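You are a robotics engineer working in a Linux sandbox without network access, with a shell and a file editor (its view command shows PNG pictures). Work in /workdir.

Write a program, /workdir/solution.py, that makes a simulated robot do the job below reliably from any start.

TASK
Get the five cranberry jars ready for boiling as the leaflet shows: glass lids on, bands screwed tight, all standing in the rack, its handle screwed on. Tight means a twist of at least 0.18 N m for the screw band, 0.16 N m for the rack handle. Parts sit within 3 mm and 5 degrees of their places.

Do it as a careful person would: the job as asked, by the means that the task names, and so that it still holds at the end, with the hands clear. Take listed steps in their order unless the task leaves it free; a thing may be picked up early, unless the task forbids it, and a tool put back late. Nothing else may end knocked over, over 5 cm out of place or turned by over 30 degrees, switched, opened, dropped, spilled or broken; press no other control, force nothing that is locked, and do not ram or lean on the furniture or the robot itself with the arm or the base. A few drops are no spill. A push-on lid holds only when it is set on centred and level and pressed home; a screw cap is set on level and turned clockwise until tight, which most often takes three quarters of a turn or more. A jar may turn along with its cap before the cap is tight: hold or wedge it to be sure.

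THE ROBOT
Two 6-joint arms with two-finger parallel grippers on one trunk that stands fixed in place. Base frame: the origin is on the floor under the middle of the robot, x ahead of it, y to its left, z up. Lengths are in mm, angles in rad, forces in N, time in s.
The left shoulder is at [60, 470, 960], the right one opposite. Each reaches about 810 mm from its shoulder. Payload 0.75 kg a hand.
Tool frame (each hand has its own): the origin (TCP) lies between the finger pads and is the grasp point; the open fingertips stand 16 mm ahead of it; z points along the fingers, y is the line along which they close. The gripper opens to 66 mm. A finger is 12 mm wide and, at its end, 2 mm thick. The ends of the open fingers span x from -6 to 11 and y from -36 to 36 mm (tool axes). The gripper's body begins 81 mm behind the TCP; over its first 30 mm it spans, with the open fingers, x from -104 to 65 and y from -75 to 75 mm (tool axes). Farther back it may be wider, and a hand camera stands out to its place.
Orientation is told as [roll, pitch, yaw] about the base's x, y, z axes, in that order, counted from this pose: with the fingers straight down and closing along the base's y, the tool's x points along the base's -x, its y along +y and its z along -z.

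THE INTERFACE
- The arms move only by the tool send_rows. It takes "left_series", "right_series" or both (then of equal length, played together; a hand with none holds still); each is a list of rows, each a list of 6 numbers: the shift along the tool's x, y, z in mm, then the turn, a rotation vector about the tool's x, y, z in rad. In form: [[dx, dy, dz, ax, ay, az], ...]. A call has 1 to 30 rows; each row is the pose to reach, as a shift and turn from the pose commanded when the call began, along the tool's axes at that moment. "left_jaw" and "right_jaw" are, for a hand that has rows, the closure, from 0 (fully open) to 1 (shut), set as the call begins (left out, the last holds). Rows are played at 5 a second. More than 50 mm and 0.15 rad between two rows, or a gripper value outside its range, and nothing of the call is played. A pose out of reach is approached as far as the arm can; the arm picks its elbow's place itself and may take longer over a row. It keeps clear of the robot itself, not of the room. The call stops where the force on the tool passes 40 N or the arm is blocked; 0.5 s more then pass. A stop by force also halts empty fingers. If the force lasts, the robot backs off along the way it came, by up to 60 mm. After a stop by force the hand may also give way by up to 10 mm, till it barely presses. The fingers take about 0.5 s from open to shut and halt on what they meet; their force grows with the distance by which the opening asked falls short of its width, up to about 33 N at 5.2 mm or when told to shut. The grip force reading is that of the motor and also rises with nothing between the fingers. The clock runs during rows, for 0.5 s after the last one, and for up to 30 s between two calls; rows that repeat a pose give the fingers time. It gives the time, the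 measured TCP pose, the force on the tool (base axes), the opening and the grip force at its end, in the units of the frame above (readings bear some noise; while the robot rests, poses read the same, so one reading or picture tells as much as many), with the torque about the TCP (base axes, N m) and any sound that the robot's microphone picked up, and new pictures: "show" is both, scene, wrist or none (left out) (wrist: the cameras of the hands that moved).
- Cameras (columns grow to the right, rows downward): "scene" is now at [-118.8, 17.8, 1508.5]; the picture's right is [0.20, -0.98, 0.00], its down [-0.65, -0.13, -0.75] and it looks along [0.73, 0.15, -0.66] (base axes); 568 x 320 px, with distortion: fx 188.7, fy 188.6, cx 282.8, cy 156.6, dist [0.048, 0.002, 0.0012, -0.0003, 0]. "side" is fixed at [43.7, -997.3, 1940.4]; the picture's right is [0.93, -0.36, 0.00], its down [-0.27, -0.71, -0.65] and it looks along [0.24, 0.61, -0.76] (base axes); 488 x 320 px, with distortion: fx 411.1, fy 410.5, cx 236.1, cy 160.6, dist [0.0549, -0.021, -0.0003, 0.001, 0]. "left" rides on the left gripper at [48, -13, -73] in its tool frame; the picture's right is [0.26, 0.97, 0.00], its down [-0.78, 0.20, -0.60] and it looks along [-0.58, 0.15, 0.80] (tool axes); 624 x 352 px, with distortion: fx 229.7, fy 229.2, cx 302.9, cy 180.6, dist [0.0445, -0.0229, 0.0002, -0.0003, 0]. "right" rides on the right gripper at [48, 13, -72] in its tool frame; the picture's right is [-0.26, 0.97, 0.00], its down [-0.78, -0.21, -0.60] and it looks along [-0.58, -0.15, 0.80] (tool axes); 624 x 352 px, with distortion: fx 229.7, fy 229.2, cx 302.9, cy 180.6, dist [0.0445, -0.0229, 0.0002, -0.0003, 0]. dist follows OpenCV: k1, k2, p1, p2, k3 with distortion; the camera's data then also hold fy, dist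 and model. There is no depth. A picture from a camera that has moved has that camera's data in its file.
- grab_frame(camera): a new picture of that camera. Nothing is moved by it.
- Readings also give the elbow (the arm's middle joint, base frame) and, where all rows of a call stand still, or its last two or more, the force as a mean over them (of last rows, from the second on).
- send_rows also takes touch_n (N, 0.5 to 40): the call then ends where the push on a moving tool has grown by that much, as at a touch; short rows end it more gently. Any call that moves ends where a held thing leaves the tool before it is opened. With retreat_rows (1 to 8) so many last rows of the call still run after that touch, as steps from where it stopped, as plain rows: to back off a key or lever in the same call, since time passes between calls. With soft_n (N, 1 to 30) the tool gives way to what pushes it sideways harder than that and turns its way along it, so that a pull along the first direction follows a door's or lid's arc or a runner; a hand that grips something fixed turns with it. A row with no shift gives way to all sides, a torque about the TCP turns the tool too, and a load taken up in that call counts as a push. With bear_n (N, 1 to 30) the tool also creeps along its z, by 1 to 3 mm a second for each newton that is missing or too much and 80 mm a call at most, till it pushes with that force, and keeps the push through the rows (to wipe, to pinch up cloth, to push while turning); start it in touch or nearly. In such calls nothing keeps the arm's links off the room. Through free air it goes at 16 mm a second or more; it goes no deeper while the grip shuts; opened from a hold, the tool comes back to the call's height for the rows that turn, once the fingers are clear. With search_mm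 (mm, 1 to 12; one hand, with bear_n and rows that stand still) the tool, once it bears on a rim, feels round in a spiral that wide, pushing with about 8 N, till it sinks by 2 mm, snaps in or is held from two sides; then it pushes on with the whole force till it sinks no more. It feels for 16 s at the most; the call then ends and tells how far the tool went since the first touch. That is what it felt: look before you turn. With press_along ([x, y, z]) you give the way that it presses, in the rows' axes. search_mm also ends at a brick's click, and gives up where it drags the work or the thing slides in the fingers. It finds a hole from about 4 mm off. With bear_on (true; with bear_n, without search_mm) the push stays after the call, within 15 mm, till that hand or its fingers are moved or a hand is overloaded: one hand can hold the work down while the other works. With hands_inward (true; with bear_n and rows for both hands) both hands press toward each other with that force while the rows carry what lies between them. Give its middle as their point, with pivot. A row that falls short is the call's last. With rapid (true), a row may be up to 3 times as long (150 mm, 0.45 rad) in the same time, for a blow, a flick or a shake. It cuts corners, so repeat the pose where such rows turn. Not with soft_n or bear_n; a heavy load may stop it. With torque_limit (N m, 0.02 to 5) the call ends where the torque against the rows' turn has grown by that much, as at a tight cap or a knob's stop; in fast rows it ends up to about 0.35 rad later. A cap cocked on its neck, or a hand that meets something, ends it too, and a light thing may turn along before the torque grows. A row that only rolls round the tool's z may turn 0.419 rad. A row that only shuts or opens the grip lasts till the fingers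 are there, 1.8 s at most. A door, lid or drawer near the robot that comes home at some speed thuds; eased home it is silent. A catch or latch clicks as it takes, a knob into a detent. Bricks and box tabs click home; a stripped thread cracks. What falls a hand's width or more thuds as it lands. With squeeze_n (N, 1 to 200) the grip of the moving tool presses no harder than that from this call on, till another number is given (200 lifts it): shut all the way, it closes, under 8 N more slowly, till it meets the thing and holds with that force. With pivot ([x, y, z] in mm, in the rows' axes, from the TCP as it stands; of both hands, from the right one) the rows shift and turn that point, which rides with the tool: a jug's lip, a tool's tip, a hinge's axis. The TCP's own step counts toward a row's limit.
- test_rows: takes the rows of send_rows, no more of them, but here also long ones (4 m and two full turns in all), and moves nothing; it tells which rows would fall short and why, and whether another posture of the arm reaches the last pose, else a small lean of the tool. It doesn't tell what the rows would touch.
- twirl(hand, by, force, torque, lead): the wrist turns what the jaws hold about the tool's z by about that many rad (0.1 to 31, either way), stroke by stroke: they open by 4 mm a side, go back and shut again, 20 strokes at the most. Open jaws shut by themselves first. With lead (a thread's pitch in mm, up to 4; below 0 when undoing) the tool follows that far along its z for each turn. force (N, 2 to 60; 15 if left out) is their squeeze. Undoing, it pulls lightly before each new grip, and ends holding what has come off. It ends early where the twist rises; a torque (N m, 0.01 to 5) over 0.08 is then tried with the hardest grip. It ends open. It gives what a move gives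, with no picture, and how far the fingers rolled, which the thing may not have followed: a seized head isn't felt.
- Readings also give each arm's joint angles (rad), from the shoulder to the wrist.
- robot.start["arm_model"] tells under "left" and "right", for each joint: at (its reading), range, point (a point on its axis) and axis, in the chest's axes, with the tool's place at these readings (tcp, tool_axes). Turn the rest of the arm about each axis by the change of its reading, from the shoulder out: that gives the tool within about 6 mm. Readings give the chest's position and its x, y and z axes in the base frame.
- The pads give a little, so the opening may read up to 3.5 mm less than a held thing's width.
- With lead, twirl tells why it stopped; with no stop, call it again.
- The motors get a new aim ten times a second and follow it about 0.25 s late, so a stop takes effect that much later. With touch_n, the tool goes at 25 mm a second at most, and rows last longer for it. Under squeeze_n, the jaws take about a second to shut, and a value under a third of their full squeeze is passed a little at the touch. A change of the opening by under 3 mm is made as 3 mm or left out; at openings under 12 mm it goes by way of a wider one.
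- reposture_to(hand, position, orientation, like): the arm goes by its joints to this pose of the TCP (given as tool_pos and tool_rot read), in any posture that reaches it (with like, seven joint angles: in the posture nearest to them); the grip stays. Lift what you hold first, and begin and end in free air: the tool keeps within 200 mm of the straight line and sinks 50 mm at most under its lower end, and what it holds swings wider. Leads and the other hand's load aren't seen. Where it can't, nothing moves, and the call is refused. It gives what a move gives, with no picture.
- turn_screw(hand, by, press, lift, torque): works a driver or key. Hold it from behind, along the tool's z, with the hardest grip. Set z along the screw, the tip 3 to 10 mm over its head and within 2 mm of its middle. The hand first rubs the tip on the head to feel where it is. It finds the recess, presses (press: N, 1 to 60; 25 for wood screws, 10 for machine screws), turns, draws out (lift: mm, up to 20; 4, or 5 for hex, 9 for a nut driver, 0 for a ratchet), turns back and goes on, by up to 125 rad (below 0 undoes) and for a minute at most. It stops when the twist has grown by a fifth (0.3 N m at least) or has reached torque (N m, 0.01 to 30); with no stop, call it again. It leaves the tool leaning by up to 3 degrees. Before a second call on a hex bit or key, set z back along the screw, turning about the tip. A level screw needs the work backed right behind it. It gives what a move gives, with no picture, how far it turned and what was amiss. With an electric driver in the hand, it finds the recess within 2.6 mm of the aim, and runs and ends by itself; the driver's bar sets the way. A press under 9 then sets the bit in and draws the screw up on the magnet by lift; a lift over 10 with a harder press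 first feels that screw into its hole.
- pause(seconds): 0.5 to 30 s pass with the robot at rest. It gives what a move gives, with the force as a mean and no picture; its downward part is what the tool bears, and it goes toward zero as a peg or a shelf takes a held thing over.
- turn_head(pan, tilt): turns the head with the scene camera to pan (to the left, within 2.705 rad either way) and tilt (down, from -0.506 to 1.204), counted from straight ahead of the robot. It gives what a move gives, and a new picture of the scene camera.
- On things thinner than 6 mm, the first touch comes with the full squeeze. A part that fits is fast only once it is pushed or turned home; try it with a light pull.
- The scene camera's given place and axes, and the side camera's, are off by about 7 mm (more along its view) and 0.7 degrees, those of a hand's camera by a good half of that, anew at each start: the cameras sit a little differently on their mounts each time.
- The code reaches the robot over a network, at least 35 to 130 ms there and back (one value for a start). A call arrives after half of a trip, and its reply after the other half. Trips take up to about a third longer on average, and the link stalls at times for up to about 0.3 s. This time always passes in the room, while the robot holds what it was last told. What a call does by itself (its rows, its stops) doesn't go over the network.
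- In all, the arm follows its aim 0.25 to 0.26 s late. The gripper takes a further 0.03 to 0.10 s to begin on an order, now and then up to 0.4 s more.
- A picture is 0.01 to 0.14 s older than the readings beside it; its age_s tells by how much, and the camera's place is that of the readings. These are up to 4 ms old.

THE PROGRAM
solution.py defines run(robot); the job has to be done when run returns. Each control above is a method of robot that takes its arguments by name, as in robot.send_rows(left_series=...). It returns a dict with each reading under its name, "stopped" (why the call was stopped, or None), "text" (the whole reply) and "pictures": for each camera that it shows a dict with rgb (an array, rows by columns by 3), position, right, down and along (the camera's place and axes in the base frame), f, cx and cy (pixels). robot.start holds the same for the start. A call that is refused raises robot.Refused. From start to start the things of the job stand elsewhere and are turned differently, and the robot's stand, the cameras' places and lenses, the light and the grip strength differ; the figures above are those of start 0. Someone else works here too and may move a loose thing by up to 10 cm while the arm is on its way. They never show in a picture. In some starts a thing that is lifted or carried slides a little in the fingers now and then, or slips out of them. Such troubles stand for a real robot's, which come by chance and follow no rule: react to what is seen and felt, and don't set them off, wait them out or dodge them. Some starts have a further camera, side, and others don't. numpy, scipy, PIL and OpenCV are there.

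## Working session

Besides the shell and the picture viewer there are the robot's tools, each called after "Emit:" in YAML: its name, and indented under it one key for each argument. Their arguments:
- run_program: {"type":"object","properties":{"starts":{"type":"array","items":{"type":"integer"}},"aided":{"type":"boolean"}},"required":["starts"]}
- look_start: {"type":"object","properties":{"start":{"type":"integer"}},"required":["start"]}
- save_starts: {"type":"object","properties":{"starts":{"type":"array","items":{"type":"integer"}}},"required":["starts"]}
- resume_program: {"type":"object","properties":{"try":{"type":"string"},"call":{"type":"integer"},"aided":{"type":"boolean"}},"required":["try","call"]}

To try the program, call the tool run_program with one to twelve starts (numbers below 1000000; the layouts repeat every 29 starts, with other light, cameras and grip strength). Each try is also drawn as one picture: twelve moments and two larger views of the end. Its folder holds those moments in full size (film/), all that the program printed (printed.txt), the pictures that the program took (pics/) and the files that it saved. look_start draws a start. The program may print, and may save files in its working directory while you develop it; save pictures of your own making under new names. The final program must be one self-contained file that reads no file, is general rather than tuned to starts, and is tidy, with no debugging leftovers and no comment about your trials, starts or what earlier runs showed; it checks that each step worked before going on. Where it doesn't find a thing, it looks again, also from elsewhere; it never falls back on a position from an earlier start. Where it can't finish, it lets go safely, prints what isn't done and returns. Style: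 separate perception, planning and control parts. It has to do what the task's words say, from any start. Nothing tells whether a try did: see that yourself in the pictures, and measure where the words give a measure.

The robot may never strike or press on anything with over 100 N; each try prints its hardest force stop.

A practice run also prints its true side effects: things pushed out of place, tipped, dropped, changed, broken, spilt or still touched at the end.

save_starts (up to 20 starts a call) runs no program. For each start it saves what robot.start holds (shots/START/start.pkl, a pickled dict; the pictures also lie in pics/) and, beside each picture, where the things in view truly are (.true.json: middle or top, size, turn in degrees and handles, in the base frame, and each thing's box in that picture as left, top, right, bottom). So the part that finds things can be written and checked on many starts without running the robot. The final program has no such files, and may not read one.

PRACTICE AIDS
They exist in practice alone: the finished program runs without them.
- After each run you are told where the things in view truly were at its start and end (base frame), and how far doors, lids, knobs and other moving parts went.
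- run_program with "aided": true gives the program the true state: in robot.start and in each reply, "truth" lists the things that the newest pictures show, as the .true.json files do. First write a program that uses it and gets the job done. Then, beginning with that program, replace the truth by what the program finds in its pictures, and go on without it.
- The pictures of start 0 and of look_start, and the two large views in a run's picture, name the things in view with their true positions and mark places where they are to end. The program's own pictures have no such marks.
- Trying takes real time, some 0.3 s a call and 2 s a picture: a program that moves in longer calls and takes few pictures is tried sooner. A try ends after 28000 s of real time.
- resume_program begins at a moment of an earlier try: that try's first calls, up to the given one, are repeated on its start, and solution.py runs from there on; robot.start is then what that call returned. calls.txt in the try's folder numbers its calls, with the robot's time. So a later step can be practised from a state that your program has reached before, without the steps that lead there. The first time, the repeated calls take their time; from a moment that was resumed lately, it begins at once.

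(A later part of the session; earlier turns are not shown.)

```bash
cd /workdir && cat src/h_job.py
```

```text
# ======================================================================================
# Control: the job
# ======================================================================================

# How far a part sinks once it is in line with its seat, the height over its seat at which it still
# counts as sunk in, and the step of the search for that line.
Fit = namedtuple("Fit", "depth margin spacing")
FITS = {JAR: Fit(17.0, 6.0, 2.5), LID: Fit(4.8, 2.2, 2.0), BAND: Fit(10.0, 4.0, 1.8), HANDLE: Fit(8.5, 4.0, 2.0)}
SEATED = spread([2.5, 2.5, 2.5], 0.04)  # how far a part that was let go may be from its seat
STUD_TOP = 22.0
STEEPEST_HOLD = 0.25  # a part that had to be taken with more lean is set down and taken anew


class Job:
    """The leaflet's steps. Each is checked, and begun anew if it did not work."""

    def __init__(self, robot):
        state = dict(robot.start)
        self.arms = {side: Arm(robot, state, side) for side in SIDES}
        self.world = World()
        self.rod_grips = cycle(ROD_GRIPS)
        self.handle_tight = False

    def work(self):
        self.attempt(self.survey)
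        self.attempt(self.draw_rack)
        while min(self.world.rack.stages) < BANDED:
            self.attempt(self.bring_part, min(self.world.rack.stages) + 1)
        for well in sorted(range(5), key=lambda well: -self.world.rack.part(well).foot[1]):
            if self.world.rack.stages[well] < TIGHT:
                self.attempt(self.tighten_band, well)
        self.attempt(self.tighten_handle, self.attempt(self.set_handle))

    def attempt(self, step, *arguments):
        reason = None
        for _ in range(10):
            try:
                if reason is not None:
                    self.free_hands()
                return step(*arguments)
            except Setback as setback:
                reason = setback
                print("Once more, as", reason)
        raise Impasse(reason)

    def unfinished(self):
        stages = self.world.rack.stages if self.world.rack else (EMPTY,) * 5
        tasks = {FILLED: "jars to stand in the rack", COVERED: "lids to put on", BANDED: "bands to put on",
                 TIGHT: "bands to screw tight"}
        counts = {task: sum(reached < stage for reached in stages) for stage, task in tasks.items()}
        counts["handle to screw on"] = int(not self.handle_tight)
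        return [f"{count} {task}" for task, count in counts.items() if count]

    # Moving about

    def way(self, arm, position, axes):
        points = hand_points(OPEN if arm.held is None else arm.width)
        if arm.held is not None:
            points = np.vstack([points, held_points(arm.held)])
        step = 34.0 if arm.held is None else 28.0
        return plan_way(arm.side, arm.joints, position, axes, points, self.world.obstacles(), step)

    def park(self, arm):
        position, axes = parking(arm.side)
        if np.linalg.norm(arm.pose[0] - position) > 40:
            arm.follow(self.way(arm, position, axes))

    def take_arm(self, side):
        """That arm, once the other one is out of its way."""
        self.park(self.arms[OTHER[side]])
        return self.arms[side]

    def look(self, arm, position, axes):
        return arm.view_after(self.way(arm, position, axes), opening=OPEN if arm.held is None else None)

    def views_around(self):
        """Pictures of the whole table, one after the other, and then once more with the wrists turned."""
        for yaw in (0.0, 0.8):
            for side in SIDES:
                near = [view_of(side, np.array([250.0, y * OUTWARD[side], 0.0]), 230.0) for y in (330, 100)]
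                for position, axes in lookouts(side) + near:
                    yield self.look(self.take_arm(side), position, axes @ turn(yaw * OUTWARD[side] * UP))

    # Taking and letting go

    def take(self, arm, position, axes, grip, opening=OPEN):
        """Lower the open fingers round a thing and close them."""
        tips, start = position + axes @ FINGERTIP, arm.pose
        arm.move(position + 5 * UP, axes, step=10.0, opening=opening)
        left = arm.point(FINGERTIP)[2] - tips[2]
        for _ in range(2):
            if 1.5 < left < 11 or (left < 11 and gap(arm.point(FINGERTIP), tips) > 2.5):
                left = arm.lower(FINGERTIP, tips)
        if left < grip.slack:
            arm.grip(0.0)
            if arm.holds(grip):
                return
            arm.grip(opening)
        arm.move(*start)
        raise Setback("the fingers did not get round the thing")

    def pick_up(self, arm, thing, position, axes, grip, opening=OPEN):
        self.take(arm, position, axes, grip, opening)
        held = thing.in_frame(*arm.pose)
        held.foot[1], held.axis = 0.0, unit(held.axis * [1, 0, 1])
        arm.held, arm.held_width = held, arm.width

    def let_go(self, arm, opening=OPEN):
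        """Open the fingers, draw them back and look at what they held."""
        position, axes = arm.pose
        arm.grip(opening)
        return arm.view_after(joint_line(arm.side, arm.joints, position - STAND_OFF * axes[:, 2], axes, 12.0))

    def set_aside(self, arm):
        """Stand what the hand holds on a free spot of the table. Gives it as it then stands."""
        held, obstacles = arm.held, self.world.obstacles()
        spot = free_spot(arm.side, obstacles)
        axes = plan_setting(arm.side, held, spot, obstacles)[1] if held.axis[2] < -0.5 else fingers_down(azimuth(arm.side, spot))
        points = held_points(held)
        lowest = points[(points @ axes.T)[:, 2].argmin()]
        position = spot - axes @ held.at(held.shape.height / 2) * FLAT - (axes @ lowest)[2] * UP
        arm.follow(self.way(arm, position + 30 * UP, axes))
        arm.move(position + 8 * UP, axes, step=7.0)
        arm.lower(lowest, position + axes @ lowest - 2.5 * UP)
        thing = held.from_frame(*arm.pose)
        self.let_go(arm)
        if thing.shape is HANDLE:
            self.world.handle = thing
        else:
            self.world.loose.append(thing)
        return thing

    def free_hands(self):
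        """After a setback: set down what is held, bar the upright handle, and look at the table under the hands."""
        for arm in self.arms.values():
            if arm.held is None and arm.width < OPEN - 10 and self.world.rack is not None:
                arm.grip(OPEN)
                self.world.notice(self.look(arm, *view_of(arm.side, arm.pose[0])))
            elif arm.held is not None and not (arm.held.shape is HANDLE and arm.held.axis[2] < -0.5):
                self.set_aside(arm)

    # The rack

    def survey(self):
        views = []
        for side in reversed(SIDES):
            arm, replies = self.take_arm(side), []
            for pose in lookouts(side):
                self.look(arm, *pose)
                replies.append(dict(arm.state))
            calibrate_mount(arm.calibration, [View(arm.calibration, reply) for reply in replies])
            views += [View(arm.calibration, reply) for reply in replies]
        self.world = World()
        self.world.survey(views)
        if self.world.rack is None:
            raise Setback("the rack was not seen")

    def look_for_rack(self, arm):
        """Look for the rack from above, and if need be from around. Gives the view that shows it."""
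        for offset in (0 * X, 80 * X, 80 * Y, -80 * Y):
            view = self.look(arm, *view_of(arm.side, self.world.rack.foot + offset, 230.0))
            if self.world.follow_rack(view):
                return view
        raise Setback("the rack is not where it was")

    def draw_rack(self):
        """Draw the rack by the collar of its stud out from between the trays, and turn one well away from the robot."""
        world = self.world
        arm = self.take_arm(nearer_side(world.rack.foot))
        for _ in range(3):
            expected = world.rack.foot
            position, axes = plan_rack_grasp(arm.side, expected)
            if not world.follow_rack(self.look(arm, position - 70 * axes[:, 2], axes)):
                self.look_for_rack(arm)
            elif gap(world.rack.foot, expected) < 10:
                break
        else:
            raise Setback("the rack does not keep its place")
        self.take(arm, *plan_rack_grasp(arm.side, world.rack.foot), GRIPS[RACK], opening=46.0)
        twist = -wrap(world.rack.yaw, 0.4 * np.pi)
        axes = fingers_down(azimuth(arm.side, world.rack.foot) + twist)
        for leg in range(3):
            reached = arm.point(FINGERTIP)
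            centre = (reached + (RACK_PLACE - reached) * X, RACK_PLACE, 2 * RACK_PLACE - reached)[leg]  # the drag holds the arm back
            if arm.holds(GRIPS[RACK]):
                tips = centre * FLAT + (TABLE + GRIPS[RACK].height - 1) * UP
                arm.move(tips - axes @ FINGERTIP, axes, step=14.0, swing=0.04, touching=True)
        world.rack = replace(world.rack, foot=arm.point(FINGERTIP) * FLAT + TABLE * UP, yaw=world.rack.yaw + twist)
        arm.relax()
        self.let_go(arm, 46.0)
        self.look_for_rack(arm)
        if gap(world.rack.foot, RACK_PLACE) > 18:
            raise Setback("the rack did not follow the hand")

    # Jars, lids and bands

    def next_part(self, shape):
        """The loose part of that shape that is nearest to the rack."""
        def known():
            return [thing for thing in self.world.loose if thing.shape is shape]

        views = self.views_around()
        while not known():
            view = next(views, None)
            if view is None:
                raise Impasse(f"no loose {shape.name} was found")
            self.world.notice(view)
        return min(known(), key=lambda thing: gap(thing.foot, self.world.rack.foot))

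    def bring_part(self, stage):
        world = self.world
        thing = self.next_part(STAGES[stage][0])
        arm = self.take_arm(nearer_side(thing.foot))
        well = choose_well(world.rack, stage, thing, arm.side)
        self.fetch(arm, thing, world.rack.part(well, stage).foot)
        if abs(arm.held.axis[0]) > STEEPEST_HOLD:
            self.fetch(arm, self.set_aside(arm), world.rack.part(well, stage).foot)
        try:
            seat = self.insert(arm, lambda: self.aim_at_well(arm, well, stage))
            if not sits_right(world.measure_part(self.let_go(arm), well, stage, SEATED), seat):
                raise Setback(f"the {thing.shape.name} is not seen to sit right")
        except Setback:
            if not world.on_rack(arm.pose[0]) or not self.well_has_reached(arm, well, stage):
                raise
        world.advance(well, stage)

    def well_has_reached(self, arm, well, stage):
        """Whether two more views show the part of a stage in its place. If it sits askew, it counts as loose."""
        self.free_hands()
        parts = list(self.parts_seen(arm, well, stage))
        seat = self.world.rack_for(arm.side).part(well, stage).foot
        if len(parts) == 2 and any(sits_right(part, seat) for part in parts):
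            return True
        self.world.loose += parts[1:]
        return False

    def parts_seen(self, arm, well, stage):
        """The part of a stage as the views from two sides of its well show it, if they do."""
        for yaw in (0.7, -0.7):
            view = self.look(arm, *view_of(arm.side, self.world.rack.part(well).foot, 150.0, yaw))
            self.world.follow_rack(view)
            part = self.world.measure_part(view, well, stage, SEATED)
            if part is not None:
                yield part

    def fetch(self, arm, thing, seat):
        """Look at a loose part from close by, and take it if it is still there."""
        world, grasp = self.world, None
        for _ in range(4):
            before, grasp = grasp, plan_grasp(arm.side, thing, seat, world.obstacles(but=thing))
            if grasp is None:
                raise Impasse(f"a {thing.shape.name} is out of reach")
            position, axes = grasp
            if before is not None and gap(position, before[0]) < 10 and np.abs(axes - before[1]).max() < 0.25:
                break
            view = self.look(arm, position - STAND_OFF * axes[:, 2], axes)
            seen = world.measure(view, thing)
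            if seen is None:
                world.loose.remove(thing)
                world.notice(view)
                world.notice(self.look(arm, *view_of(arm.side, thing.foot)))
                raise Setback(f"the {thing.shape.name} is not where it was")
            thing.foot = seen.foot
            world.notice(view)
        self.pick_up(arm, thing, *grasp, GRIPS[thing.shape])
        world.loose.remove(thing)

    def aim_at_well(self, arm, well, stage):
        """Look at the held part and at what it is to sit on. Gives its seat, if need be from the rack's place alone."""
        world, rack_is_checked = self.world, False
        viewpoint = np.array([0.0, 0.0, 45.0] if stage == FILLED else [6.0, -58.0 * OUTWARD[arm.side], 50.0])
        for _ in range(4):
            expected = world.rack_for(arm.side).part(well, stage).foot
            setting = plan_setting(arm.side, arm.held, expected, world.obstacles(but=well))
            if setting is None:
                raise Setback("the well is out of reach with this grasp")
            position, axes = setting
            view = self.look(arm, position - axes @ viewpoint, axes)
            arm.held = view.held = measure_held([view], arm.held)
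            seat = world.measure_seat(view, well, stage)
            if seat is not None and gap(seat, expected) < 10:
                return seat
            if seat is None and rack_is_checked:
                return expected
            self.look_for_rack(arm)
            rack_is_checked = True
        raise Setback("the seat is not seen")

    def insert(self, arm, aim):
        """Lower the held part onto the seat that `aim` finds, trying round it until the part sinks in.

        Once a whole ring of places has been tried, the lowest level that the part got to counts as its seat.
        """
        (depth, margin, spacing), lowest = FITS[arm.held.shape], np.inf
        for count, offset in enumerate(probing_pattern(spacing)):
            if count % 3 == 0:
                seat = aim()
                foot, axes = arm.held.foot, upright(arm.held, arm.pose[1])
                above = [seat + (depth + height) * UP - axes @ foot for height in (16, 7)]
                path = joint_line(arm.side, arm.joints, above[0], axes, 14.0)
                arm.follow(path + joint_line(arm.side, path[-1], above[1], axes, 5.0))
            arm.lower(foot, seat + offset + (depth - 7.5) * UP)
            for _ in range(2):
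                if 1.5 < arm.point(foot)[2] - seat[2] < max(depth - 3, margin):
                    arm.lower(foot, seat + offset - 2.5 * UP)
            rest = arm.point(foot)[2] - seat[2]
            if rest < margin or (count >= 10 and rest < min(lowest + 1, margin + 3)):
                return seat
            lowest = min(lowest, rest)
            arm.hoist(foot, seat[2] + depth + 8)
        raise Setback(f"the {arm.held.shape.name} does not sink in")

    # Screwing

    def regrip(self, arm, centre, grip):
        """Open the fingers, turn the wrist back and take hold again at the centre."""
        arm.grip(min(OPEN, grip.width + 24))
        if arm.roll_left() < 3.0:
            arm.wind_back()
        if arm.point(ON_AXIS)[2] < centre[2] - 3:
            arm.hoist(ON_AXIS, centre[2] + 6)
            arm.lower(ON_AXIS, centre)
        arm.trim(ON_AXIS, centre)
        arm.grip(0.0)
        if not arm.holds(grip):
            raise Setback("the fingers lost what they were turning")

    def screw_tight(self, arm, centre, grip, force, strokes):
        """Turn what the fingers hold until it is tight. The pressing keeps what is under it from turning along."""
        stiff = False
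        for _ in range(strokes):
            if arm.roll_left() < 1.2 or arm.point(ON_AXIS)[2] < centre[2] - 4:
                self.regrip(arm, centre, grip)
            if stiff and arm.wrench(1.3 * force):
                return
            stiff = not stiff and arm.stroke(force)
        self.let_go(arm)
        raise Setback("the thread does not come tight")

    def tighten_band(self, well):
        world = self.world
        arm, seen_aslant = self.take_arm(nearer_side(world.rack.part(well).foot)), None
        for _ in range(4):
            expected = world.rack.part(well).foot
            axes = wound_back(arm.side, expected)
            view = self.look(arm, expected + (GRIPS[BAND].height + STAND_OFF) * UP - axes @ FINGERTIP, axes)
            before = world.measure_part(view, well, BANDED, spread([2.5, 2.5, 2.5], 0.02)) or seen_aslant
            if before is not None and gap(before.foot, expected) < 10:
                break
            self.look_for_rack(arm)
            seen_aslant = next(self.parts_seen(arm, well, BANDED), None)
        else:
            raise Setback("the band is not seen on its jar")
        centre = before.foot * FLAT + (world.floor(arm.side) + STAGES[BANDED][1] + GRIPS[BAND].height) * UP
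        self.take(arm, centre - axes @ ON_AXIS, axes, GRIPS[BAND])
        self.screw_tight(arm, centre, GRIPS[BAND], 15.0, 9)
        after = world.measure_part(self.let_go(arm), well, TIGHT, SEATED) or next(self.parts_seen(arm, well, TIGHT), None)
        if after is None or after.foot[2] > max(before.foot[2] - 3, world.floor(arm.side) + STAGES[TIGHT][1] + 2.3):
            raise Setback("the band is not seen to have gone down its thread")
        world.advance(well, TIGHT)

    # The handle

    def locate_handle(self):
        """The handle with two views of it from above. If it is not where it was, the hands look round for it."""
        world, search = self.world, self.views_around()
        while True:
            if world.handle is not None:
                middle, height = world.handle.at(ROD_MIDDLE), world.handle.at(KNOB)[2] - TABLE + 130
                arm = self.take_arm(nearer_side(middle))
                views = [self.look(arm, *view_of(arm.side, middle, height, yaw)) for yaw in (-0.7, 0.7)]
                if world.seek_handle(views):
                    return world.handle, views
            view = next(search, None)
            if view is None:
                raise Impasse("the handle was not found")
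            world.seek_handle([view])

    def fetch_handle(self):
        """Take the handle by its knob: directly if it stands, else by way of the other hand. Gives the arm."""
        handle, views = self.locate_handle()
        arm = self.take_arm(nearer_side(handle.at(ROD_MIDDLE)))
        if handle.axis[2] > 0.7:
            self.take_handle(arm, handle, plan_standing_grasp, GRIPS[HANDLE], OPEN)
            arm.shift(30 * UP, step=10.0)
            return arm
        self.take_handle(arm, handle, plan_rod_grasp, next(self.rod_grips), 32.0)
        dangling = plan_dangling(arm.held, *arm.pose)
        arm.shift(60 * UP, step=15.0)
        if socket_meets_cloth(views, handle):
            self.free_socket(arm, dangling)
        return self.hand_over(arm, self.arms[OTHER[arm.side]])

    def take_handle(self, arm, handle, plan, grip, opening):
        """Look at the handle from close by, and take it if it is still there."""
        position, axes = plan(arm.side, handle, grip)
        view = self.look(arm, position - STAND_OFF * axes[:, 2], axes)
        handle = fit_handle([view], handle, spread([3.0, 3.0, 1.0], 0.012, 0.04))
        if handle is None:
            raise Setback("the handle is not where it was")
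        self.pick_up(arm, handle, *plan(arm.side, handle, grip), grip, opening)
        self.world.handle = None

    def free_socket(self, arm, pose):
        """Shake off the cloth, in which the socket may stick, over the place where both lay. The other hand watches."""
        arm.follow(self.way(arm, *pose))
        watcher, socket = self.arms[OTHER[arm.side]], arm.point(arm.held.foot)
        for _ in range(60):
            if not cloth_hangs_from(self.look(watcher, *plan_watching(watcher.side, socket)), socket):
                return self.park(watcher)
            arm.flick(95 * arm.pose[1] @ arm.held.axis)
            arm.move(*pose)
        raise Impasse("the cloth does not come off the handle")

    def hand_over(self, giver, taker):
        giver.follow(self.way(giver, *plan_handover(giver.side, giver.held)))
        handle = giver.held.from_frame(*giver.pose)
        position, axes = plan_knob_grasp(taker.side, handle)
        taker.follow(self.way(taker, position - 120 * axes[:, 2], axes), opening=OPEN)
        view = taker.view_after(joint_line(taker.side, taker.joints, position - 45 * axes[:, 2], axes, 16.0))
        pinch = handle.at((giver.point(FINGERTIP) - handle.foot) @ handle.axis)
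        handle = measure_offered(view, handle, pinch, giver.pose[1][:, 1])
        position, axes = plan_knob_grasp(taker.side, handle)
        taker.move(position, axes, step=8.0)
        taker.grip(0.0)
        if not taker.holds(GRIPS[HANDLE]):
            taker.grip(OPEN)
            taker.shift(-100 * axes[:, 2])
            self.park(taker)
            raise Setback("the knob was missed")
        held = handle.in_frame(*taker.pose)
        held.foot[1], held.axis = 0.0, unit(held.axis * [1, 0, 1])
        giver.grip(40.0)
        taker.held, taker.held_width = held, taker.width
        giver.shift(-70 * giver.pose[1][:, 2], step=15.0)
        self.park(giver)
        return taker

    def aim_at_stud(self, arm):
        """Look at the held handle over the bare table and over the rack. Gives the seat of its socket."""
        world = self.world
        for _ in range(3):
            expected, views = world.rack.foot, []
            for offset in (150 * OUTWARD[arm.side] * Y - 20 * X, 0 * X):
                spot = expected * FLAT + offset + (TABLE + 100) * UP
                axes = upright(arm.held, wound_back(arm.side, spot))
                views.append(self.look(arm, spot - axes @ arm.held.foot, axes))
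            arm.held = measure_held(views, arm.held)
            if not world.follow_rack(views[-1]):
                self.look_for_rack(arm)
            elif gap(world.rack.foot, expected) < 10:
                return world.rack_for(arm.side).at(STUD_TOP - FITS[HANDLE].depth)
        raise Setback("the stud is not seen")

    def set_handle(self):
        """Set the handle on the stud. It is let go only once a light pull shows that its thread has caught."""
        arm = next((arm for arm in self.arms.values() if arm.held is not None), None) or self.fetch_handle()
        seat = self.insert(arm, lambda: self.aim_at_stud(arm))
        arm.stroke(7.0)
        height = arm.point(ON_AXIS)[2]
        arm.hoist(ON_AXIS, height + 13, touching=True)
        if arm.point(ON_AXIS)[2] > height + 3.5:
            raise Setback("the handle's thread has not caught")
        arm.relax()
        self.world.handle = Thing(HANDLE, seat)
        self.let_go(arm)
        return arm

    def tighten_handle(self, arm):
        world = self.world
        for _ in range(4):
            world.handle.foot = world.rack.foot * FLAT + world.handle.foot[2] * UP
            centre, axes = world.handle.at(GRIPS[HANDLE].height), wound_back(arm.side, world.rack.foot)
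            if not world.follow_rack(self.look(arm, centre + STAND_OFF * UP - axes @ ON_AXIS, axes)):
                self.look_for_rack(arm)
            if gap(world.rack.foot, centre) < 4:
                break
        self.take(arm, centre - axes @ ON_AXIS, axes, GRIPS[HANDLE])
        self.screw_tight(arm, centre, GRIPS[HANDLE], 7.0, 12)
        self.let_go(arm)
        self.handle_tight = True

    def leave(self):
        """Set down what is still held, and take the hands clear."""
        for arm in sorted(self.arms.values(), key=lambda arm: abs(arm.pose[0][1])):
            try:
                if arm.held is not None:
                    self.set_aside(arm)
                arm.grip(OPEN)
                self.park(arm)
            except Setback as reason:
                print(f"The {arm.side} hand could not be taken clear: {reason}")


def run(robot):
    job = Job(robot)
    try:
        job.work()
    except Impasse as reason:
        print("Stopping, as", reason)
    job.leave()
    left = job.unfinished()
    print("Not done: " + ", ".join(left) if left else "Done: five closed jars stand in the rack, and its handle is on.")
```

```bash
cd /workdir && cat src/a_head.py src/b_model.py src/e_world.py src/f_plan.py
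```

```text
"""Get five cranberry jars ready for boiling.

In the leaflet's order: the rack is drawn within reach, the jars go into its wells, then come the
glass lids, the screw bands and the handle. The file has four parts: the model of robot and
things, perception, planning and control. Lengths are in mm, angles in rad, in the base frame.
"""
from collections import namedtuple
from dataclasses import dataclass, field, replace
from itertools import cycle

import cv2
import numpy as np
from scipy import ndimage
from scipy.spatial.transform import Rotation

# ======================================================================================
# Model: the robot and the things
# ======================================================================================

X, Y, UP = np.eye(3)
FLAT = np.array([1.0, 1.0, 0.0])
SIDES = ("left", "right")
OUTWARD = {"left": 1.0, "right": -1.0}  # sign of y on each arm's side
OTHER = {"left": "right", "right": "left"}
SHOULDER = {side: np.array([60.0, 470.0 * OUTWARD[side], 960.0]) for side in SIDES}
UPPER_ARM = np.array([60.0, 0.0, 300.0])
FOREARM, HAND = 300.0, 200.0
FINGERTIP = np.array([3.8, 0.0, 15.2])  # midway between the fingertips, in the tool frame

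TABLE, TRAY = 745.0, 751.0  # heights of the table top and of the trays' floors
WORKSPACE = (np.array([175.0, -480.0]), np.array([680.0, 640.0]))

# A round thing: its size, the circles that show as edges (radius, height over the foot, which
# part of the circle shows) and the walls that show as silhouettes (radius, from, to).
Shape = namedtuple("Shape", "name radius height rings walls")
JAR = Shape("jar", 27.0, 68.0,
            ((24.4, 68.0, "far"), (21.3, 68.0, "near"), (24.4, 54.2, "all"), (27.0, 45.5, "facing"),
             (26.3, 2.0, "facing")),
            ((27.0, 4.0, 45.0),))
LID = Shape("lid", 24.7, 12.8, ((24.5, 12.8, "all"),), ())
BAND = Shape("band", 28.3, 19.5, ((28.3, 19.5, "all"), (18.5, 19.4, "all"), (28.1, 0.0, "facing")),
             ((28.2, 2.0, 18.0),))
WELL = Shape("well", 30.3, 21.0, ((30.3, 20.7, "all"), (28.0, 4.5, "far"), (30.0, 3.5, "facing")), ())
RACK = Shape("rack", 104.0, 21.0, ((104.0, 3.5, "all"), (11.0, 3.5, "facing")), ())
HANDLE = Shape("handle", 16.6, 124.0,
               ((8.1, 0.0, "bottom"), (7.8, 17.0, "top"), (16.4, 103.5, "bottom"), (15.9, 123.0, "top")),
               ((8.1, 1.0, 16.0), (3.2, 22.0, 96.0), (16.6, 105.0, 120.5)))
ROD_MIDDLE, KNOB = 50.0, 112.0  # from the mouth of the handle's socket to the middles of its rod and its knob
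WELL_CIRCLE = 71.5  # distance of the wells from the rack's stud

# What is uppermost in a well at each stage of the work, and its foot's height over the rack's.
EMPTY, FILLED, COVERED, BANDED, TIGHT = range(5)
STAGES = ((WELL, 0.0), (JAR, 4.0), (LID, 66.0), (BAND, 66.0), (BAND, 61.0))


@dataclass(eq=False)
class Thing:
    """A thing as it was last seen. The handle's foot is the mouth of its socket."""
    shape: Shape
    foot: np.ndarray
    axis: np.ndarray = field(default_factory=UP.copy)
    yaw: float = 0.0
    stages: tuple = (EMPTY,) * 5  # of the rack's wells
    match: float = 0.0  # the share of its outline that the pictures confirmed

    def at(self, height):
        return self.foot + height * self.axis

    def part(self, well, stage=None):
        """Of the rack: the uppermost part in a well, now or at a given stage."""
        shape, height = STAGES[self.stages[well] if stage is None else stage]
        out = heading(self.yaw + 0.4 * np.pi * well)
        return Thing(shape, self.at(height) + WELL_CIRCLE * (out - self.axis * (out @ self.axis)), self.axis)

    def jars(self, but=None):
        """Of the rack: the jars that stand in it."""
        return [self.part(well, FILLED) for well in range(5) if self.stages[well] != EMPTY and well != but]

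    def in_frame(self, position, axes):
        return replace(self, foot=(self.foot - position) @ axes, axis=self.axis @ axes)

    def from_frame(self, position, axes):
        return replace(self, foot=position + axes @ self.foot, axis=axes @ self.axis)


def unit(vector):
    return vector / (np.linalg.norm(vector, axis=-1, keepdims=True) + 1e-12)


def turn(rotation_vector):
    return Rotation.from_rotvec(rotation_vector).as_matrix()


def turn_of(matrix):
    return Rotation.from_matrix(matrix).as_rotvec()


def heading(angle):
    return np.array([np.cos(angle), np.sin(angle), 0.0])


def bearing(vector):
    return float(np.arctan2(vector[1], vector[0]))


def gap(a, b):
    """Distance between two points, seen from above."""
    return float(np.hypot(a[0] - b[0], a[1] - b[1]))


def wrap(angle, period=2 * np.pi):
    return (angle + period / 2) % period - period / 2


def fingers_down(yaw, lean=0.0, toward=0.0):
    """Tool axes for fingers that point down, leaning by `lean` to the compass angle `toward`."""
    return turn(-lean * heading(toward + np.pi / 2)) @ turn(yaw * UP) @ np.diag([-1.0, 1.0, -1.0])


def chain(side, joints):
    """TCP, tool axes, and a point on each joint's axis with its direction."""
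    spin = -OUTWARD[side]
    local = np.array([spin * UP, Y, Y, spin * UP, Y, spin * UP])
    frames = [np.eye(3)]
    for step in turn(local * np.asarray(joints)[:, None]):
        frames.append(frames[-1] @ step)
    elbow = SHOULDER[side] + frames[2] @ UPPER_ARM
    wrist = elbow + FOREARM * frames[3][:, 2]
    points = np.array([SHOULDER[side], SHOULDER[side], elbow, wrist, wrist, wrist])
    axes = np.array([frame @ axis for frame, axis in zip(frames, local)])
    return wrist + HAND * frames[6][:, 2], frames[6], points, axes


def forward(side, joints):
    return chain(side, joints)[:2]


def jacobian(side, joints, point):
    """How a point that rides with the tool moves with each joint (3 x 6)."""
    _, _, points, axes = chain(side, joints)
    return np.cross(axes, point - points).T


def inverse(side, position, axes):
    """Joint angles for a tool pose; the arm is stretched toward a pose that is out of reach."""
    spin, upper = -OUTWARD[side], np.linalg.norm(UPPER_ARM)
    wrist = position - HAND * axes[:, 2] - SHOULDER[side]
    span = min(np.linalg.norm(wrist), upper + FOREARM - 0.5)
    crank = np.arctan2(UPPER_ARM[0], UPPER_ARM[2])
    lift = (np.arctan2(np.hypot(wrist[0], wrist[1]), wrist[2]) - crank
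            - np.arccos((upper ** 2 + span ** 2 - FOREARM ** 2) / (2 * upper * span)))
    elbow = np.pi + crank - np.arccos((upper ** 2 + FOREARM ** 2 - span ** 2) / (2 * upper * FOREARM))
    rest = (turn(bearing(wrist) * UP) @ turn((lift + elbow) * Y)).T @ axes
    return np.array([spin * bearing(wrist), lift, elbow, spin * np.arctan2(rest[1, 2], rest[0, 2]),
                     np.arccos(np.clip(rest[2, 2], -1, 1)), spin * np.arctan2(rest[2, 1], -rest[2, 0])])


def read_pose(reply, side):
    axes = Rotation.from_euler("xyz", reply[side + "_tool_rot"]).as_matrix() @ fingers_down(0.0)
    return np.array(reply[side + "_tool_pos"], float), axes


def read_joints(reply, side):
    """The motors' angles, taken from the tool's pose where they agree, as that has more digits."""
    coarse = np.delete(np.array(reply[side + "_joint angles"], float), 2)
    fine = coarse + wrap(inverse(side, *read_pose(reply, side)) - coarse)
    return fine if np.abs(fine - coarse).max() < 0.01 else coarse




class World:
    """What is known of the things: the loose parts, the handle, and the rack with its contents."""

    def __init__(self):
        self.loose, self.handle, self.rack = [], None, None
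        self.excess = {side: [0.0] for side in SIDES}  # by how much each arm measured the jars in the rack too high

    def floor(self, side):
        """The height that the table has under the rack, as that arm measures it."""
        return TABLE + np.mean(self.excess[side])

    def rack_for(self, side):
        """The rack, standing level at the height that suits that arm."""
        return replace(self.rack, foot=self.rack.foot * FLAT + self.floor(side) * UP, axis=UP)

    def survey(self, views):
        """Calibrate both arms on these views, and take in the things on which several agree."""
        fixes = [fix for view in views for thing in detect(view, (JAR, LID, BAND)) + [find_rack(view, (EMPTY,) * 5)]
                 if thing is not None for fix in fixes_of(view, thing)]
        calibrations = {view.calibration.side: view.calibration for view in views}
        calibrate_joints([calibrations[side] for side in SIDES], fixes)
        racks = [find_rack(view, (EMPTY,) * 5, 0.3) for view in dict.fromkeys(fix.view for fix in fixes if fix.shape is WELL)]
        self.rack = max((rack for rack in racks if rack is not None), key=lambda rack: rack.match, default=None)
        places = [fix.view.camera.hit(fix.view.camera.axes @ fix.local, fix.height) for fix in fixes]
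        groups = [(fix.shape, [there for other, there in zip(fixes, places) if other.shape is fix.shape and gap(here, there) < 8])
                  for fix, here in zip(fixes, places) if fix.shape is not WELL]
        for shape, group in sorted(groups, key=lambda entry: -len(entry[1])):
            foot = np.mean(group, axis=0) * FLAT + TRAY * UP
            if len(group) > 1 and not self.on_rack(foot) and all(gap(foot, thing.foot) > 35 for thing in self.loose):
                self.loose.append(Thing(shape, foot))
        self.seek_handle(views)

    def on_rack(self, point):
        return self.rack is not None and gap(point, self.rack.foot) < RACK.radius

    def jars(self, but=None):
        """All jars, as they may hide other things."""
        return [thing for thing in self.loose if thing.shape is JAR and thing is not but] + (self.rack.jars() if self.rack else [])

    def seek_handle(self, views):
        self.handle = find_handle(views, self.loose + (self.rack.jars() if self.rack else []), self.handle)
        return self.handle

    def notice(self, view):
        """Take in the loose parts that a view shows from near by."""
        for thing in detect(view, (JAR, LID, BAND), 0.6):
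            if self.on_rack(thing.foot) or not view.near(thing.foot):
                continue
            known = next((other for other in self.loose if gap(other.foot, thing.foot) < 35), None)
            if known is None and view.shows(thing.at(thing.shape.height)[None], self.jars())[0]:
                self.loose.append(Thing(thing.shape, thing.foot * FLAT + TRAY * UP))
            elif known is not None and known.shape is thing.shape and gap(known.foot, thing.foot) > 8:
                known.foot = thing.foot * FLAT + TRAY * UP

    def measure(self, view, thing):
        """A loose part as a close view shows it, standing on tray or table; None if it is gone."""
        blocks = self.jars(but=thing)
        fit = track([view], thing, spread([4, 4, 4], 0.015), blocks=blocks, least=0.4)
        if not looks_right(view, fit):
            return None
        floor = min((TABLE, TRAY), key=lambda height: abs(height - fit.foot[2]))
        if abs(fit.foot[2] - floor) > 5:
            return fit
        top = view.camera.hit(fit.at(thing.shape.height) - view.camera.position, floor + thing.shape.height)
        return track([view], Thing(thing.shape, top - thing.shape.height * UP), spread([1, 1, 0]), (), blocks)

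    def follow_rack(self, view):
        """Update the rack's place from a view; False if the view does not show it."""
        fit = track([view], self.rack_for(view.calibration.side), spread([3, 3, 1.1], 0.006, 0.03), least=0.12)
        if not looks_right(view, fit):
            fit = find_rack(view, self.rack.stages, 0.3)
        self.rack = fit or self.rack
        return fit is not None

    def advance(self, well, stage):
        self.rack.stages = self.rack.stages[:well] + (stage,) + self.rack.stages[well + 1:]

    def obstacles(self, but=None):
        """Upright cylinders (x, y, radius, top) round all things but one, or all but one well."""
        things = [thing for thing in self.loose if thing is not but]
        if self.rack is not None:
            things += [self.rack.part(well) for well in range(5) if well != but]
        cylinders = [[*thing.foot[:2], max(thing.shape.radius, 27), thing.foot[2] + thing.shape.height] for thing in things]
        if self.handle is not None and self.handle is not but:
            cylinders += [[*self.handle.at(z)[:2], radius, self.handle.at(z)[2] + radius]
                          for z, radius in ((10, 12), (35, 10), (55, 10), (80, 10), (KNOB, 19))]
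        return np.array(cylinders).reshape(-1, 4)

    def measure_part(self, view, well, stage, modes):
        """The uppermost part that a well holds at a stage, as a view shows it; None if it does not."""
        side = view.calibration.side
        fit = track([view], self.rack_for(side).part(well, stage), modes, (3, 1.5), self.rack.jars(but=well), least=0.4)
        if not looks_right(view, fit):
            return None
        excess = fit.foot[2] - TABLE - STAGES[stage][1]
        if stage == FILLED and abs(excess) < 5:
            self.excess[side].append(excess)
        return fit

    def measure_seat(self, view, well, stage):
        """Where the part of a stage has to sit, from what a view shows below it; None if it does not."""
        if stage == FILLED:
            below = self.rack.part(well) if self.follow_rack(view) else None
        else:
            below = self.measure_part(view, well, stage - 1, spread([2.5, 2.5, 1.3 if stage == COVERED else 0.5]))
        return None if below is None else below.foot * FLAT + (self.floor(view.calibration.side) + STAGES[stage][1]) * UP


def measure_held(views, held):
    """A thing in the hand as the views show it. The pads keep it in their middle, but it may slide and pivot."""
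    modes = np.diag([2.5, 0.5, 2.0, 0.012, 0.04, 0.0])[:5]
    fit = track(views, held, modes, in_hand=True, least=0.25)
    return fit if fit is not None and fit.match > 0.3 else held


def measure_offered(view, handle, pinch, hinge):
    """The handle that the other hand holds out. It may have slid, and pivoted about the line between that hand's pads."""
    pivot = np.r_[np.cross(hinge, handle.at(HANDLE.height) - pinch), hinge]
    modes = np.vstack([spread([2.0, 2.0, 2.0], 0.01, 0.01), 0.08 * pivot, np.r_[3 * handle.axis, 0, 0, 0]])
    fits = [track([view], replace(handle, foot=pinch + turned @ (handle.foot - pinch), axis=turned @ handle.axis), modes)
            for turned in (turn(angle * hinge) for angle in (0.0, -0.2, 0.2, -0.4, 0.4, -0.6, 0.6))]
    return max((fit for fit in fits if fit is not None and fit.match > 0.25), key=lambda fit: fit.match, default=handle)


def blue_tint(view, pixels):
    """How much bluer than the grey fingers a view is at these pixels."""
    here, fingers = ((colours[:, 2] - colours[:, 0]) / (colours.mean(1) + 5)
                     for colours in (sample(view.colour, pixels), view.colour[view.free == 0]))
    return here - np.median(fingers)


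def socket_meets_cloth(views, handle):
    """Whether the blue cloth shows round the socket of the lying handle."""
    across = unit(np.cross(handle.axis, UP))
    points = np.array([handle.at(height) + aside * across for height in range(-8, 18, 2) for aside in range(-14, 15, 2)])
    return np.mean([blue_tint(view, view.camera.project(points)) > 0.46 for view in views]) > 0.08


def cloth_hangs_from(view, point):
    """Whether a level view shows the blue cloth under a point."""
    across = unit(np.cross(point - view.camera.position, UP))
    points = np.array([point + aside * across - drop * UP for drop in range(10, 36, 3) for aside in range(-18, 19, 3)])
    return np.mean(blue_tint(view, view.camera.project(points)) > 0.3) > 0.2


def sits_right(part, seat):
    """Whether a part that was seen stands level on its seat."""
    return part is not None and gap(part.foot, seat) < 4.5 and -5.5 < part.foot[2] - seat[2] < 3.5 and part.axis[2] > np.cos(0.1)


# ======================================================================================
# Planning: grasps, places and ways
# ======================================================================================

REACH = 588.0  # from shoulder to wrist, with the elbow still bent
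ROLL_LIMIT = 2.95
OPEN = 66.0
STAND_OFF = 48.0  # how far behind a grasp the hand stops to look
RACK_PLACE = np.array([301.0, 5.0, TABLE])  # where both hands reach the wells with nearly upright fingers

# How a thing is held: the fingertips' height over its foot, by how much they may fall short of
# that, and the opening that the jaws then read.
Grip = namedtuple("Grip", "height slack width")
GRIPS = {JAR: Grip(38.0, 8.0, 53.1), LID: Grip(9.0, 3.5, 47.1), BAND: Grip(6.0, 6.0, 54.2), RACK: Grip(3.5, 8.0, 21.0),
         HANDLE: Grip(105.0, 6.0, 32.2)}
ROD_GRIPS = [Grip(height, 7.0, 5.8) for height in (50.0, 66.0, 36.0)]  # tried in turn, as a peg or a rim may be in the way
ON_AXIS = FINGERTIP * [0.25, 1, 1]  # where the fingers hold what the wrist is to turn


def azimuth(side, point):
    return bearing(point - SHOULDER[side])


def nearer_side(point):
    return "left" if point[1] >= 0 else "right"


def parking(side):
    position = np.array([290.0, 440.0 * OUTWARD[side], 1020.0])
    return position, fingers_down(azimuth(side, position))


def lookouts(side):
    """Poses from which a hand camera sees its half of the table, with the wrist turned in many ways."""
    edge = 520.0 if side == "left" else 400.0
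    poses = []
    for x, y, z, lean, yaw in ((540, edge, 975, 0, -1.6), (410, 210, 980, 0, 0.2), (420, 40, 950, 0, -0.1),
                               (380, 0, 980, 0.15, 0.9), (390, edge - 230, 1010, 0, 0.7)):
        position = np.array([x, y * OUTWARD[side], z], float)
        toward = azimuth(side, position)
        poses.append((position, fingers_down(toward + yaw * OUTWARD[side], lean, toward)))
    return poses


def view_of(side, point, height=190.0, yaw=0.0):
    """A pose from which the hand camera looks down on a point, past the open fingers."""
    toward = azimuth(side, point)
    position = point * FLAT + (TABLE + height) * UP - 15 * heading(toward + yaw)
    return position, fingers_down(toward + yaw, lean_for(side, position, toward, 0.0), toward)


def in_reach(side, position, axes, back=STAND_OFF, reach=REACH):
    wrists = position - np.outer([HAND, HAND + back], axes[:, 2])
    return np.linalg.norm(wrists - SHOULDER[side], axis=1).max() <= reach


def lean_for(side, position, toward, back=STAND_OFF, reach=REACH):
    """The least lean of the fingers to a compass angle with which the TCP gets to a position."""
    return next((lean for lean in np.arange(0, 0.8, 0.02)
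                 if in_reach(side, position, fingers_down(toward, lean, toward), back, reach)), 0.8)


def hand_points(opening):
    """Points on the outside of the fingers, the camera and the gripper's body, in the tool frame."""
    half = opening / 2
    sections = ((15, half + 3, -2, 9), (-5, half + 10, -8, 13), (-25, half + 17, -15, 17), (-50, half + 32, -24, 24),
                (-62, 38, 30, 72), (-81, 75, -104, 65))
    return np.array([[x, y * sign, z] for z, y, back, front in sections
                     for x in np.linspace(back, front, 2 + (front - back) // 35) for sign in (-1, 0, 1) if sign or z < -60])


def held_points(held):
    """Points on the outside of a thing in the hand, in the tool frame."""
    across = unit(np.cross(held.axis, Y))
    rim = [np.cos(angle) * across + np.sin(angle) * Y for angle in np.arange(0, 2 * np.pi, np.pi / 6)]
    rings = held.shape.rings + ((held.shape.rings[0][0], 0.0, "all"),)
    return np.array([held.at(height) + radius * out for radius, height, _ in rings for out in rim])


def clearance(points, obstacles):
    """The least distance of points from the cylinders, and from the upright things behind the workspace."""
    beside = np.linalg.norm(points[:, None, :2] - obstacles[:, :2], axis=2) - obstacles[:, 2]
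    behind = WORKSPACE[1][0] + 10 + 0.5 * (points[:, 2] - TABLE) - points[:, 0]
    return min(np.maximum(beside, points[:, 2:] - obstacles[:, 3]).min(initial=np.inf), behind.min())


def easiest(side, poses, opening, obstacles):
    """Of the poses in reach, the one that best unites room for the hand with an unstrained wrist."""
    def strain(pose):
        position, axes = pose
        room = clearance(position + hand_points(opening) @ axes.T, obstacles)
        _, _, _, _, bend, roll = inverse(side, *pose)
        return 1.5 * max(0.0, 12 - room) + 25 * np.arccos(min(1.0, -axes[2, 2])) + 2 * abs(roll) + 40 * max(0.0, 0.6 - bend)

    return min((pose for pose in poses if in_reach(side, *pose, reach=REACH + 6)), key=strain, default=None)


def plan_grasp(side, thing, seat, obstacles):
    """The tool's pose for taking a standing thing such that it can also be set on `seat`."""
    height = GRIPS[thing.shape].height
    point, target = thing.at(height), seat + (height + FINGERTIP[2]) * UP
    least = lean_for(side, target, azimuth(side, seat))
    poses = []
    for yaw in azimuth(side, point) + np.linspace(-1.6, 1.6, 33):
        lean = max(least, lean_for(side, point - fingers_down(yaw) @ FINGERTIP * [1, 1, 0.8], yaw))
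        axes = fingers_down(yaw, lean, yaw)
        poses.append((point + 3 * np.sin(lean) * UP - axes @ FINGERTIP, axes))
    return easiest(side, poses, OPEN, obstacles)


def plan_rack_grasp(side, centre):
    """The tool's pose for taking the rack by the collar of its stud."""
    point, toward = centre * FLAT + (TABLE + GRIPS[RACK].height) * UP, azimuth(side, centre)
    axes = fingers_down(toward, lean_for(side, point + FINGERTIP[2] * UP, toward), toward)
    return point - axes @ FINGERTIP, axes


def plan_standing_grasp(side, handle, grip):
    """The tool's pose for taking the standing handle by its knob, as upright as can be."""
    point, toward = handle.at(grip.height), azimuth(side, handle.foot)
    axes = fingers_down(toward, lean_for(side, point + FINGERTIP[2] * UP, toward, 20.0, REACH + 8), toward)
    return point - axes @ ON_AXIS, axes


def plan_rod_grasp(side, handle, grip):
    """The tool's pose for taking the lying handle by its rod, with the camera over the socket."""
    point, toward = handle.at(grip.height) - 7.5 * UP, azimuth(side, handle.foot)
    yaw = toward + np.clip(wrap(bearing(handle.axis) - toward), -ROLL_LIMIT, ROLL_LIMIT)
    axes = fingers_down(yaw, lean_for(side, point + FINGERTIP[2] * UP, toward), toward)
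    return point - axes @ FINGERTIP, axes


def choose_well(rack, stage, thing, side):
    """Jars fill the far wells first, so that none is carried over another; other parts go to the arm's side."""
    wells = [well for well in range(5) if rack.stages[well] == stage - 1]
    if stage == FILLED:
        return max(wells, key=lambda well: gap(rack.part(well).foot, thing.foot))
    return min(wells, key=lambda well: gap(rack.part(well).foot, SHOULDER[side]))


def free_spot(side, obstacles):
    """A place on the bare table, on that arm's side, that is far from all things."""
    spots = [np.array([315.0, y * OUTWARD[side], TABLE]) for y in (210, 250, 290, 330, 370)]
    return max(spots, key=lambda spot: min(70.0, clearance(spot[None], obstacles)))


def upright(held, axes):
    """Tool axes near the given ones in which the held thing stands upright."""
    tilt = np.cross(axes @ held.axis, UP)
    return turn(unit(tilt) * np.arcsin(min(1.0, np.linalg.norm(tilt)))) @ axes


def plan_setting(side, held, seat, obstacles):
    """The tool's pose for setting the held thing upright on a seat."""
    turns = [upright(held, fingers_down(yaw)) for yaw in azimuth(side, seat) + np.linspace(-1.6, 1.6, 33)]
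    return easiest(side, [(seat - axes @ held.foot, axes) for axes in turns], OPEN, obstacles)


def wound_back(side, point):
    """Upright tool axes from which the wrist can roll clockwise for nearly a full turn."""
    return fingers_down(azimuth(side, point) + ROLL_LIMIT - 0.08)


def plan_dangling(held, position, axes):
    """From the pose in which the handle was taken, the pose for holding it up there with its socket downward."""
    handle = held.from_frame(position, axes)
    knob_side = np.sign(handle.axis[1])
    tilted = turn(1.05 * knob_side * X) @ axes
    return handle.foot + [-40.0, -25.0 * knob_side, 150.0] - tilted @ held.foot, tilted


def plan_watching(side, point):
    """The tool's pose from which the hand camera looks level at a point on the other arm's side."""
    position = np.array([480.0, 60.0 * OUTWARD[side], point[2]])
    toward = bearing(point - position)
    return position, fingers_down(toward, 0.95, toward)


def plan_handover(side, held):
    """The tool's pose for offering to the other hand the knob of the handle that it holds by the rod."""
    inward = -OUTWARD[side] * np.pi / 2
    axes = fingers_down(inward, np.pi / 4, inward) @ turn(np.cross(held.axis, -X))
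    return np.array([330.0, -30.0 * OUTWARD[side], 960.0]) - axes @ held.at(KNOB), axes


def plan_knob_grasp(side, handle):
    """The tool's pose for taking the offered handle by its knob, in line with its rod."""
    inward = -OUTWARD[side] * np.pi / 2
    axes = fingers_down(inward, np.pi / 4, inward)
    axes = turn(np.cross(axes[:, 2], -handle.axis)) @ axes
    return handle.at(GRIPS[HANDLE].height) - axes @ ON_AXIS, axes


def joint_line(side, joints, position, axes, step, swing=0.1):
    """Joint angles along a straight way of the tool, in steps of that length and angle at most."""
    start, start_axes = forward(side, joints)
    roll = inverse(side, position, axes)[5]

    def joints_at(share):
        along = unit(start_axes[:, 2] + share * (axes[:, 2] - start_axes[:, 2]))
        across = unit(np.cross(Y, along))
        wrist = start + share * (position - start) - HAND * along - SHOULDER[side]
        wrist *= min(1.0, (REACH + 10) / np.linalg.norm(wrist))
        arm = inverse(side, SHOULDER[side] + wrist + HAND * along, np.c_[across, np.cross(along, across), along])
        return np.r_[arm[:5], joints[5] + share * (roll - joints[5])]

    count = int(np.linalg.norm(position - start) / step) + 1
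    for _ in range(6):
        path = [joints_at(share) for share in np.arange(1, count + 1) / count]
        frames = [start_axes] + [forward(side, pose)[1] for pose in path]
        widest = max(np.linalg.norm(turn_of(a.T @ b)) for a, b in zip(frames, frames[1:]))
        if widest <= swing:
            break
        count = min(int(count * widest / swing) + 1, 150)
    return path


def plan_way(side, joints, position, axes, points, obstacles, step):
    """Joint angles that take the tool up, across and down, with its `points` clear of all things."""
    height = -np.inf
    for pose in joint_line(side, joints, position, axes, 10.0, 0.08):
        tcp, turned = forward(side, pose)
        offsets = points @ turned.T
        near = np.linalg.norm((tcp + offsets)[:, None, :2] - obstacles[:, :2], axis=2) < obstacles[:, 2] + 12
        floor = np.where(near, obstacles[:, 3] + 15, 0).max(axis=1, initial=TRAY + 28)
        height = max(height, (floor - offsets[:, 2]).max())
    start, start_axes = forward(side, joints)
    path = [joints]
    if start[2] < height - 2:
        path += joint_line(side, joints, start * FLAT + height * UP, start_axes, 20.0)
        path += path[-1:]
    path += joint_line(side, path[-1], position * FLAT + max(height, position[2]) * UP, axes, step)
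    if position[2] < height - 2:
        path += path[-1:] + joint_line(side, path[-1], position, axes, 20.0)
    return path[1:]


def probing_pattern(spacing):
    """Offsets at which to try a part that has not sunk in, nearest first."""
    return [np.zeros(3)] * 4 + [ring * spacing * heading(angle) for ring, count in ((1, 6), (2, 8))
                                for angle in np.arange(count) * 2 * np.pi / count]
```

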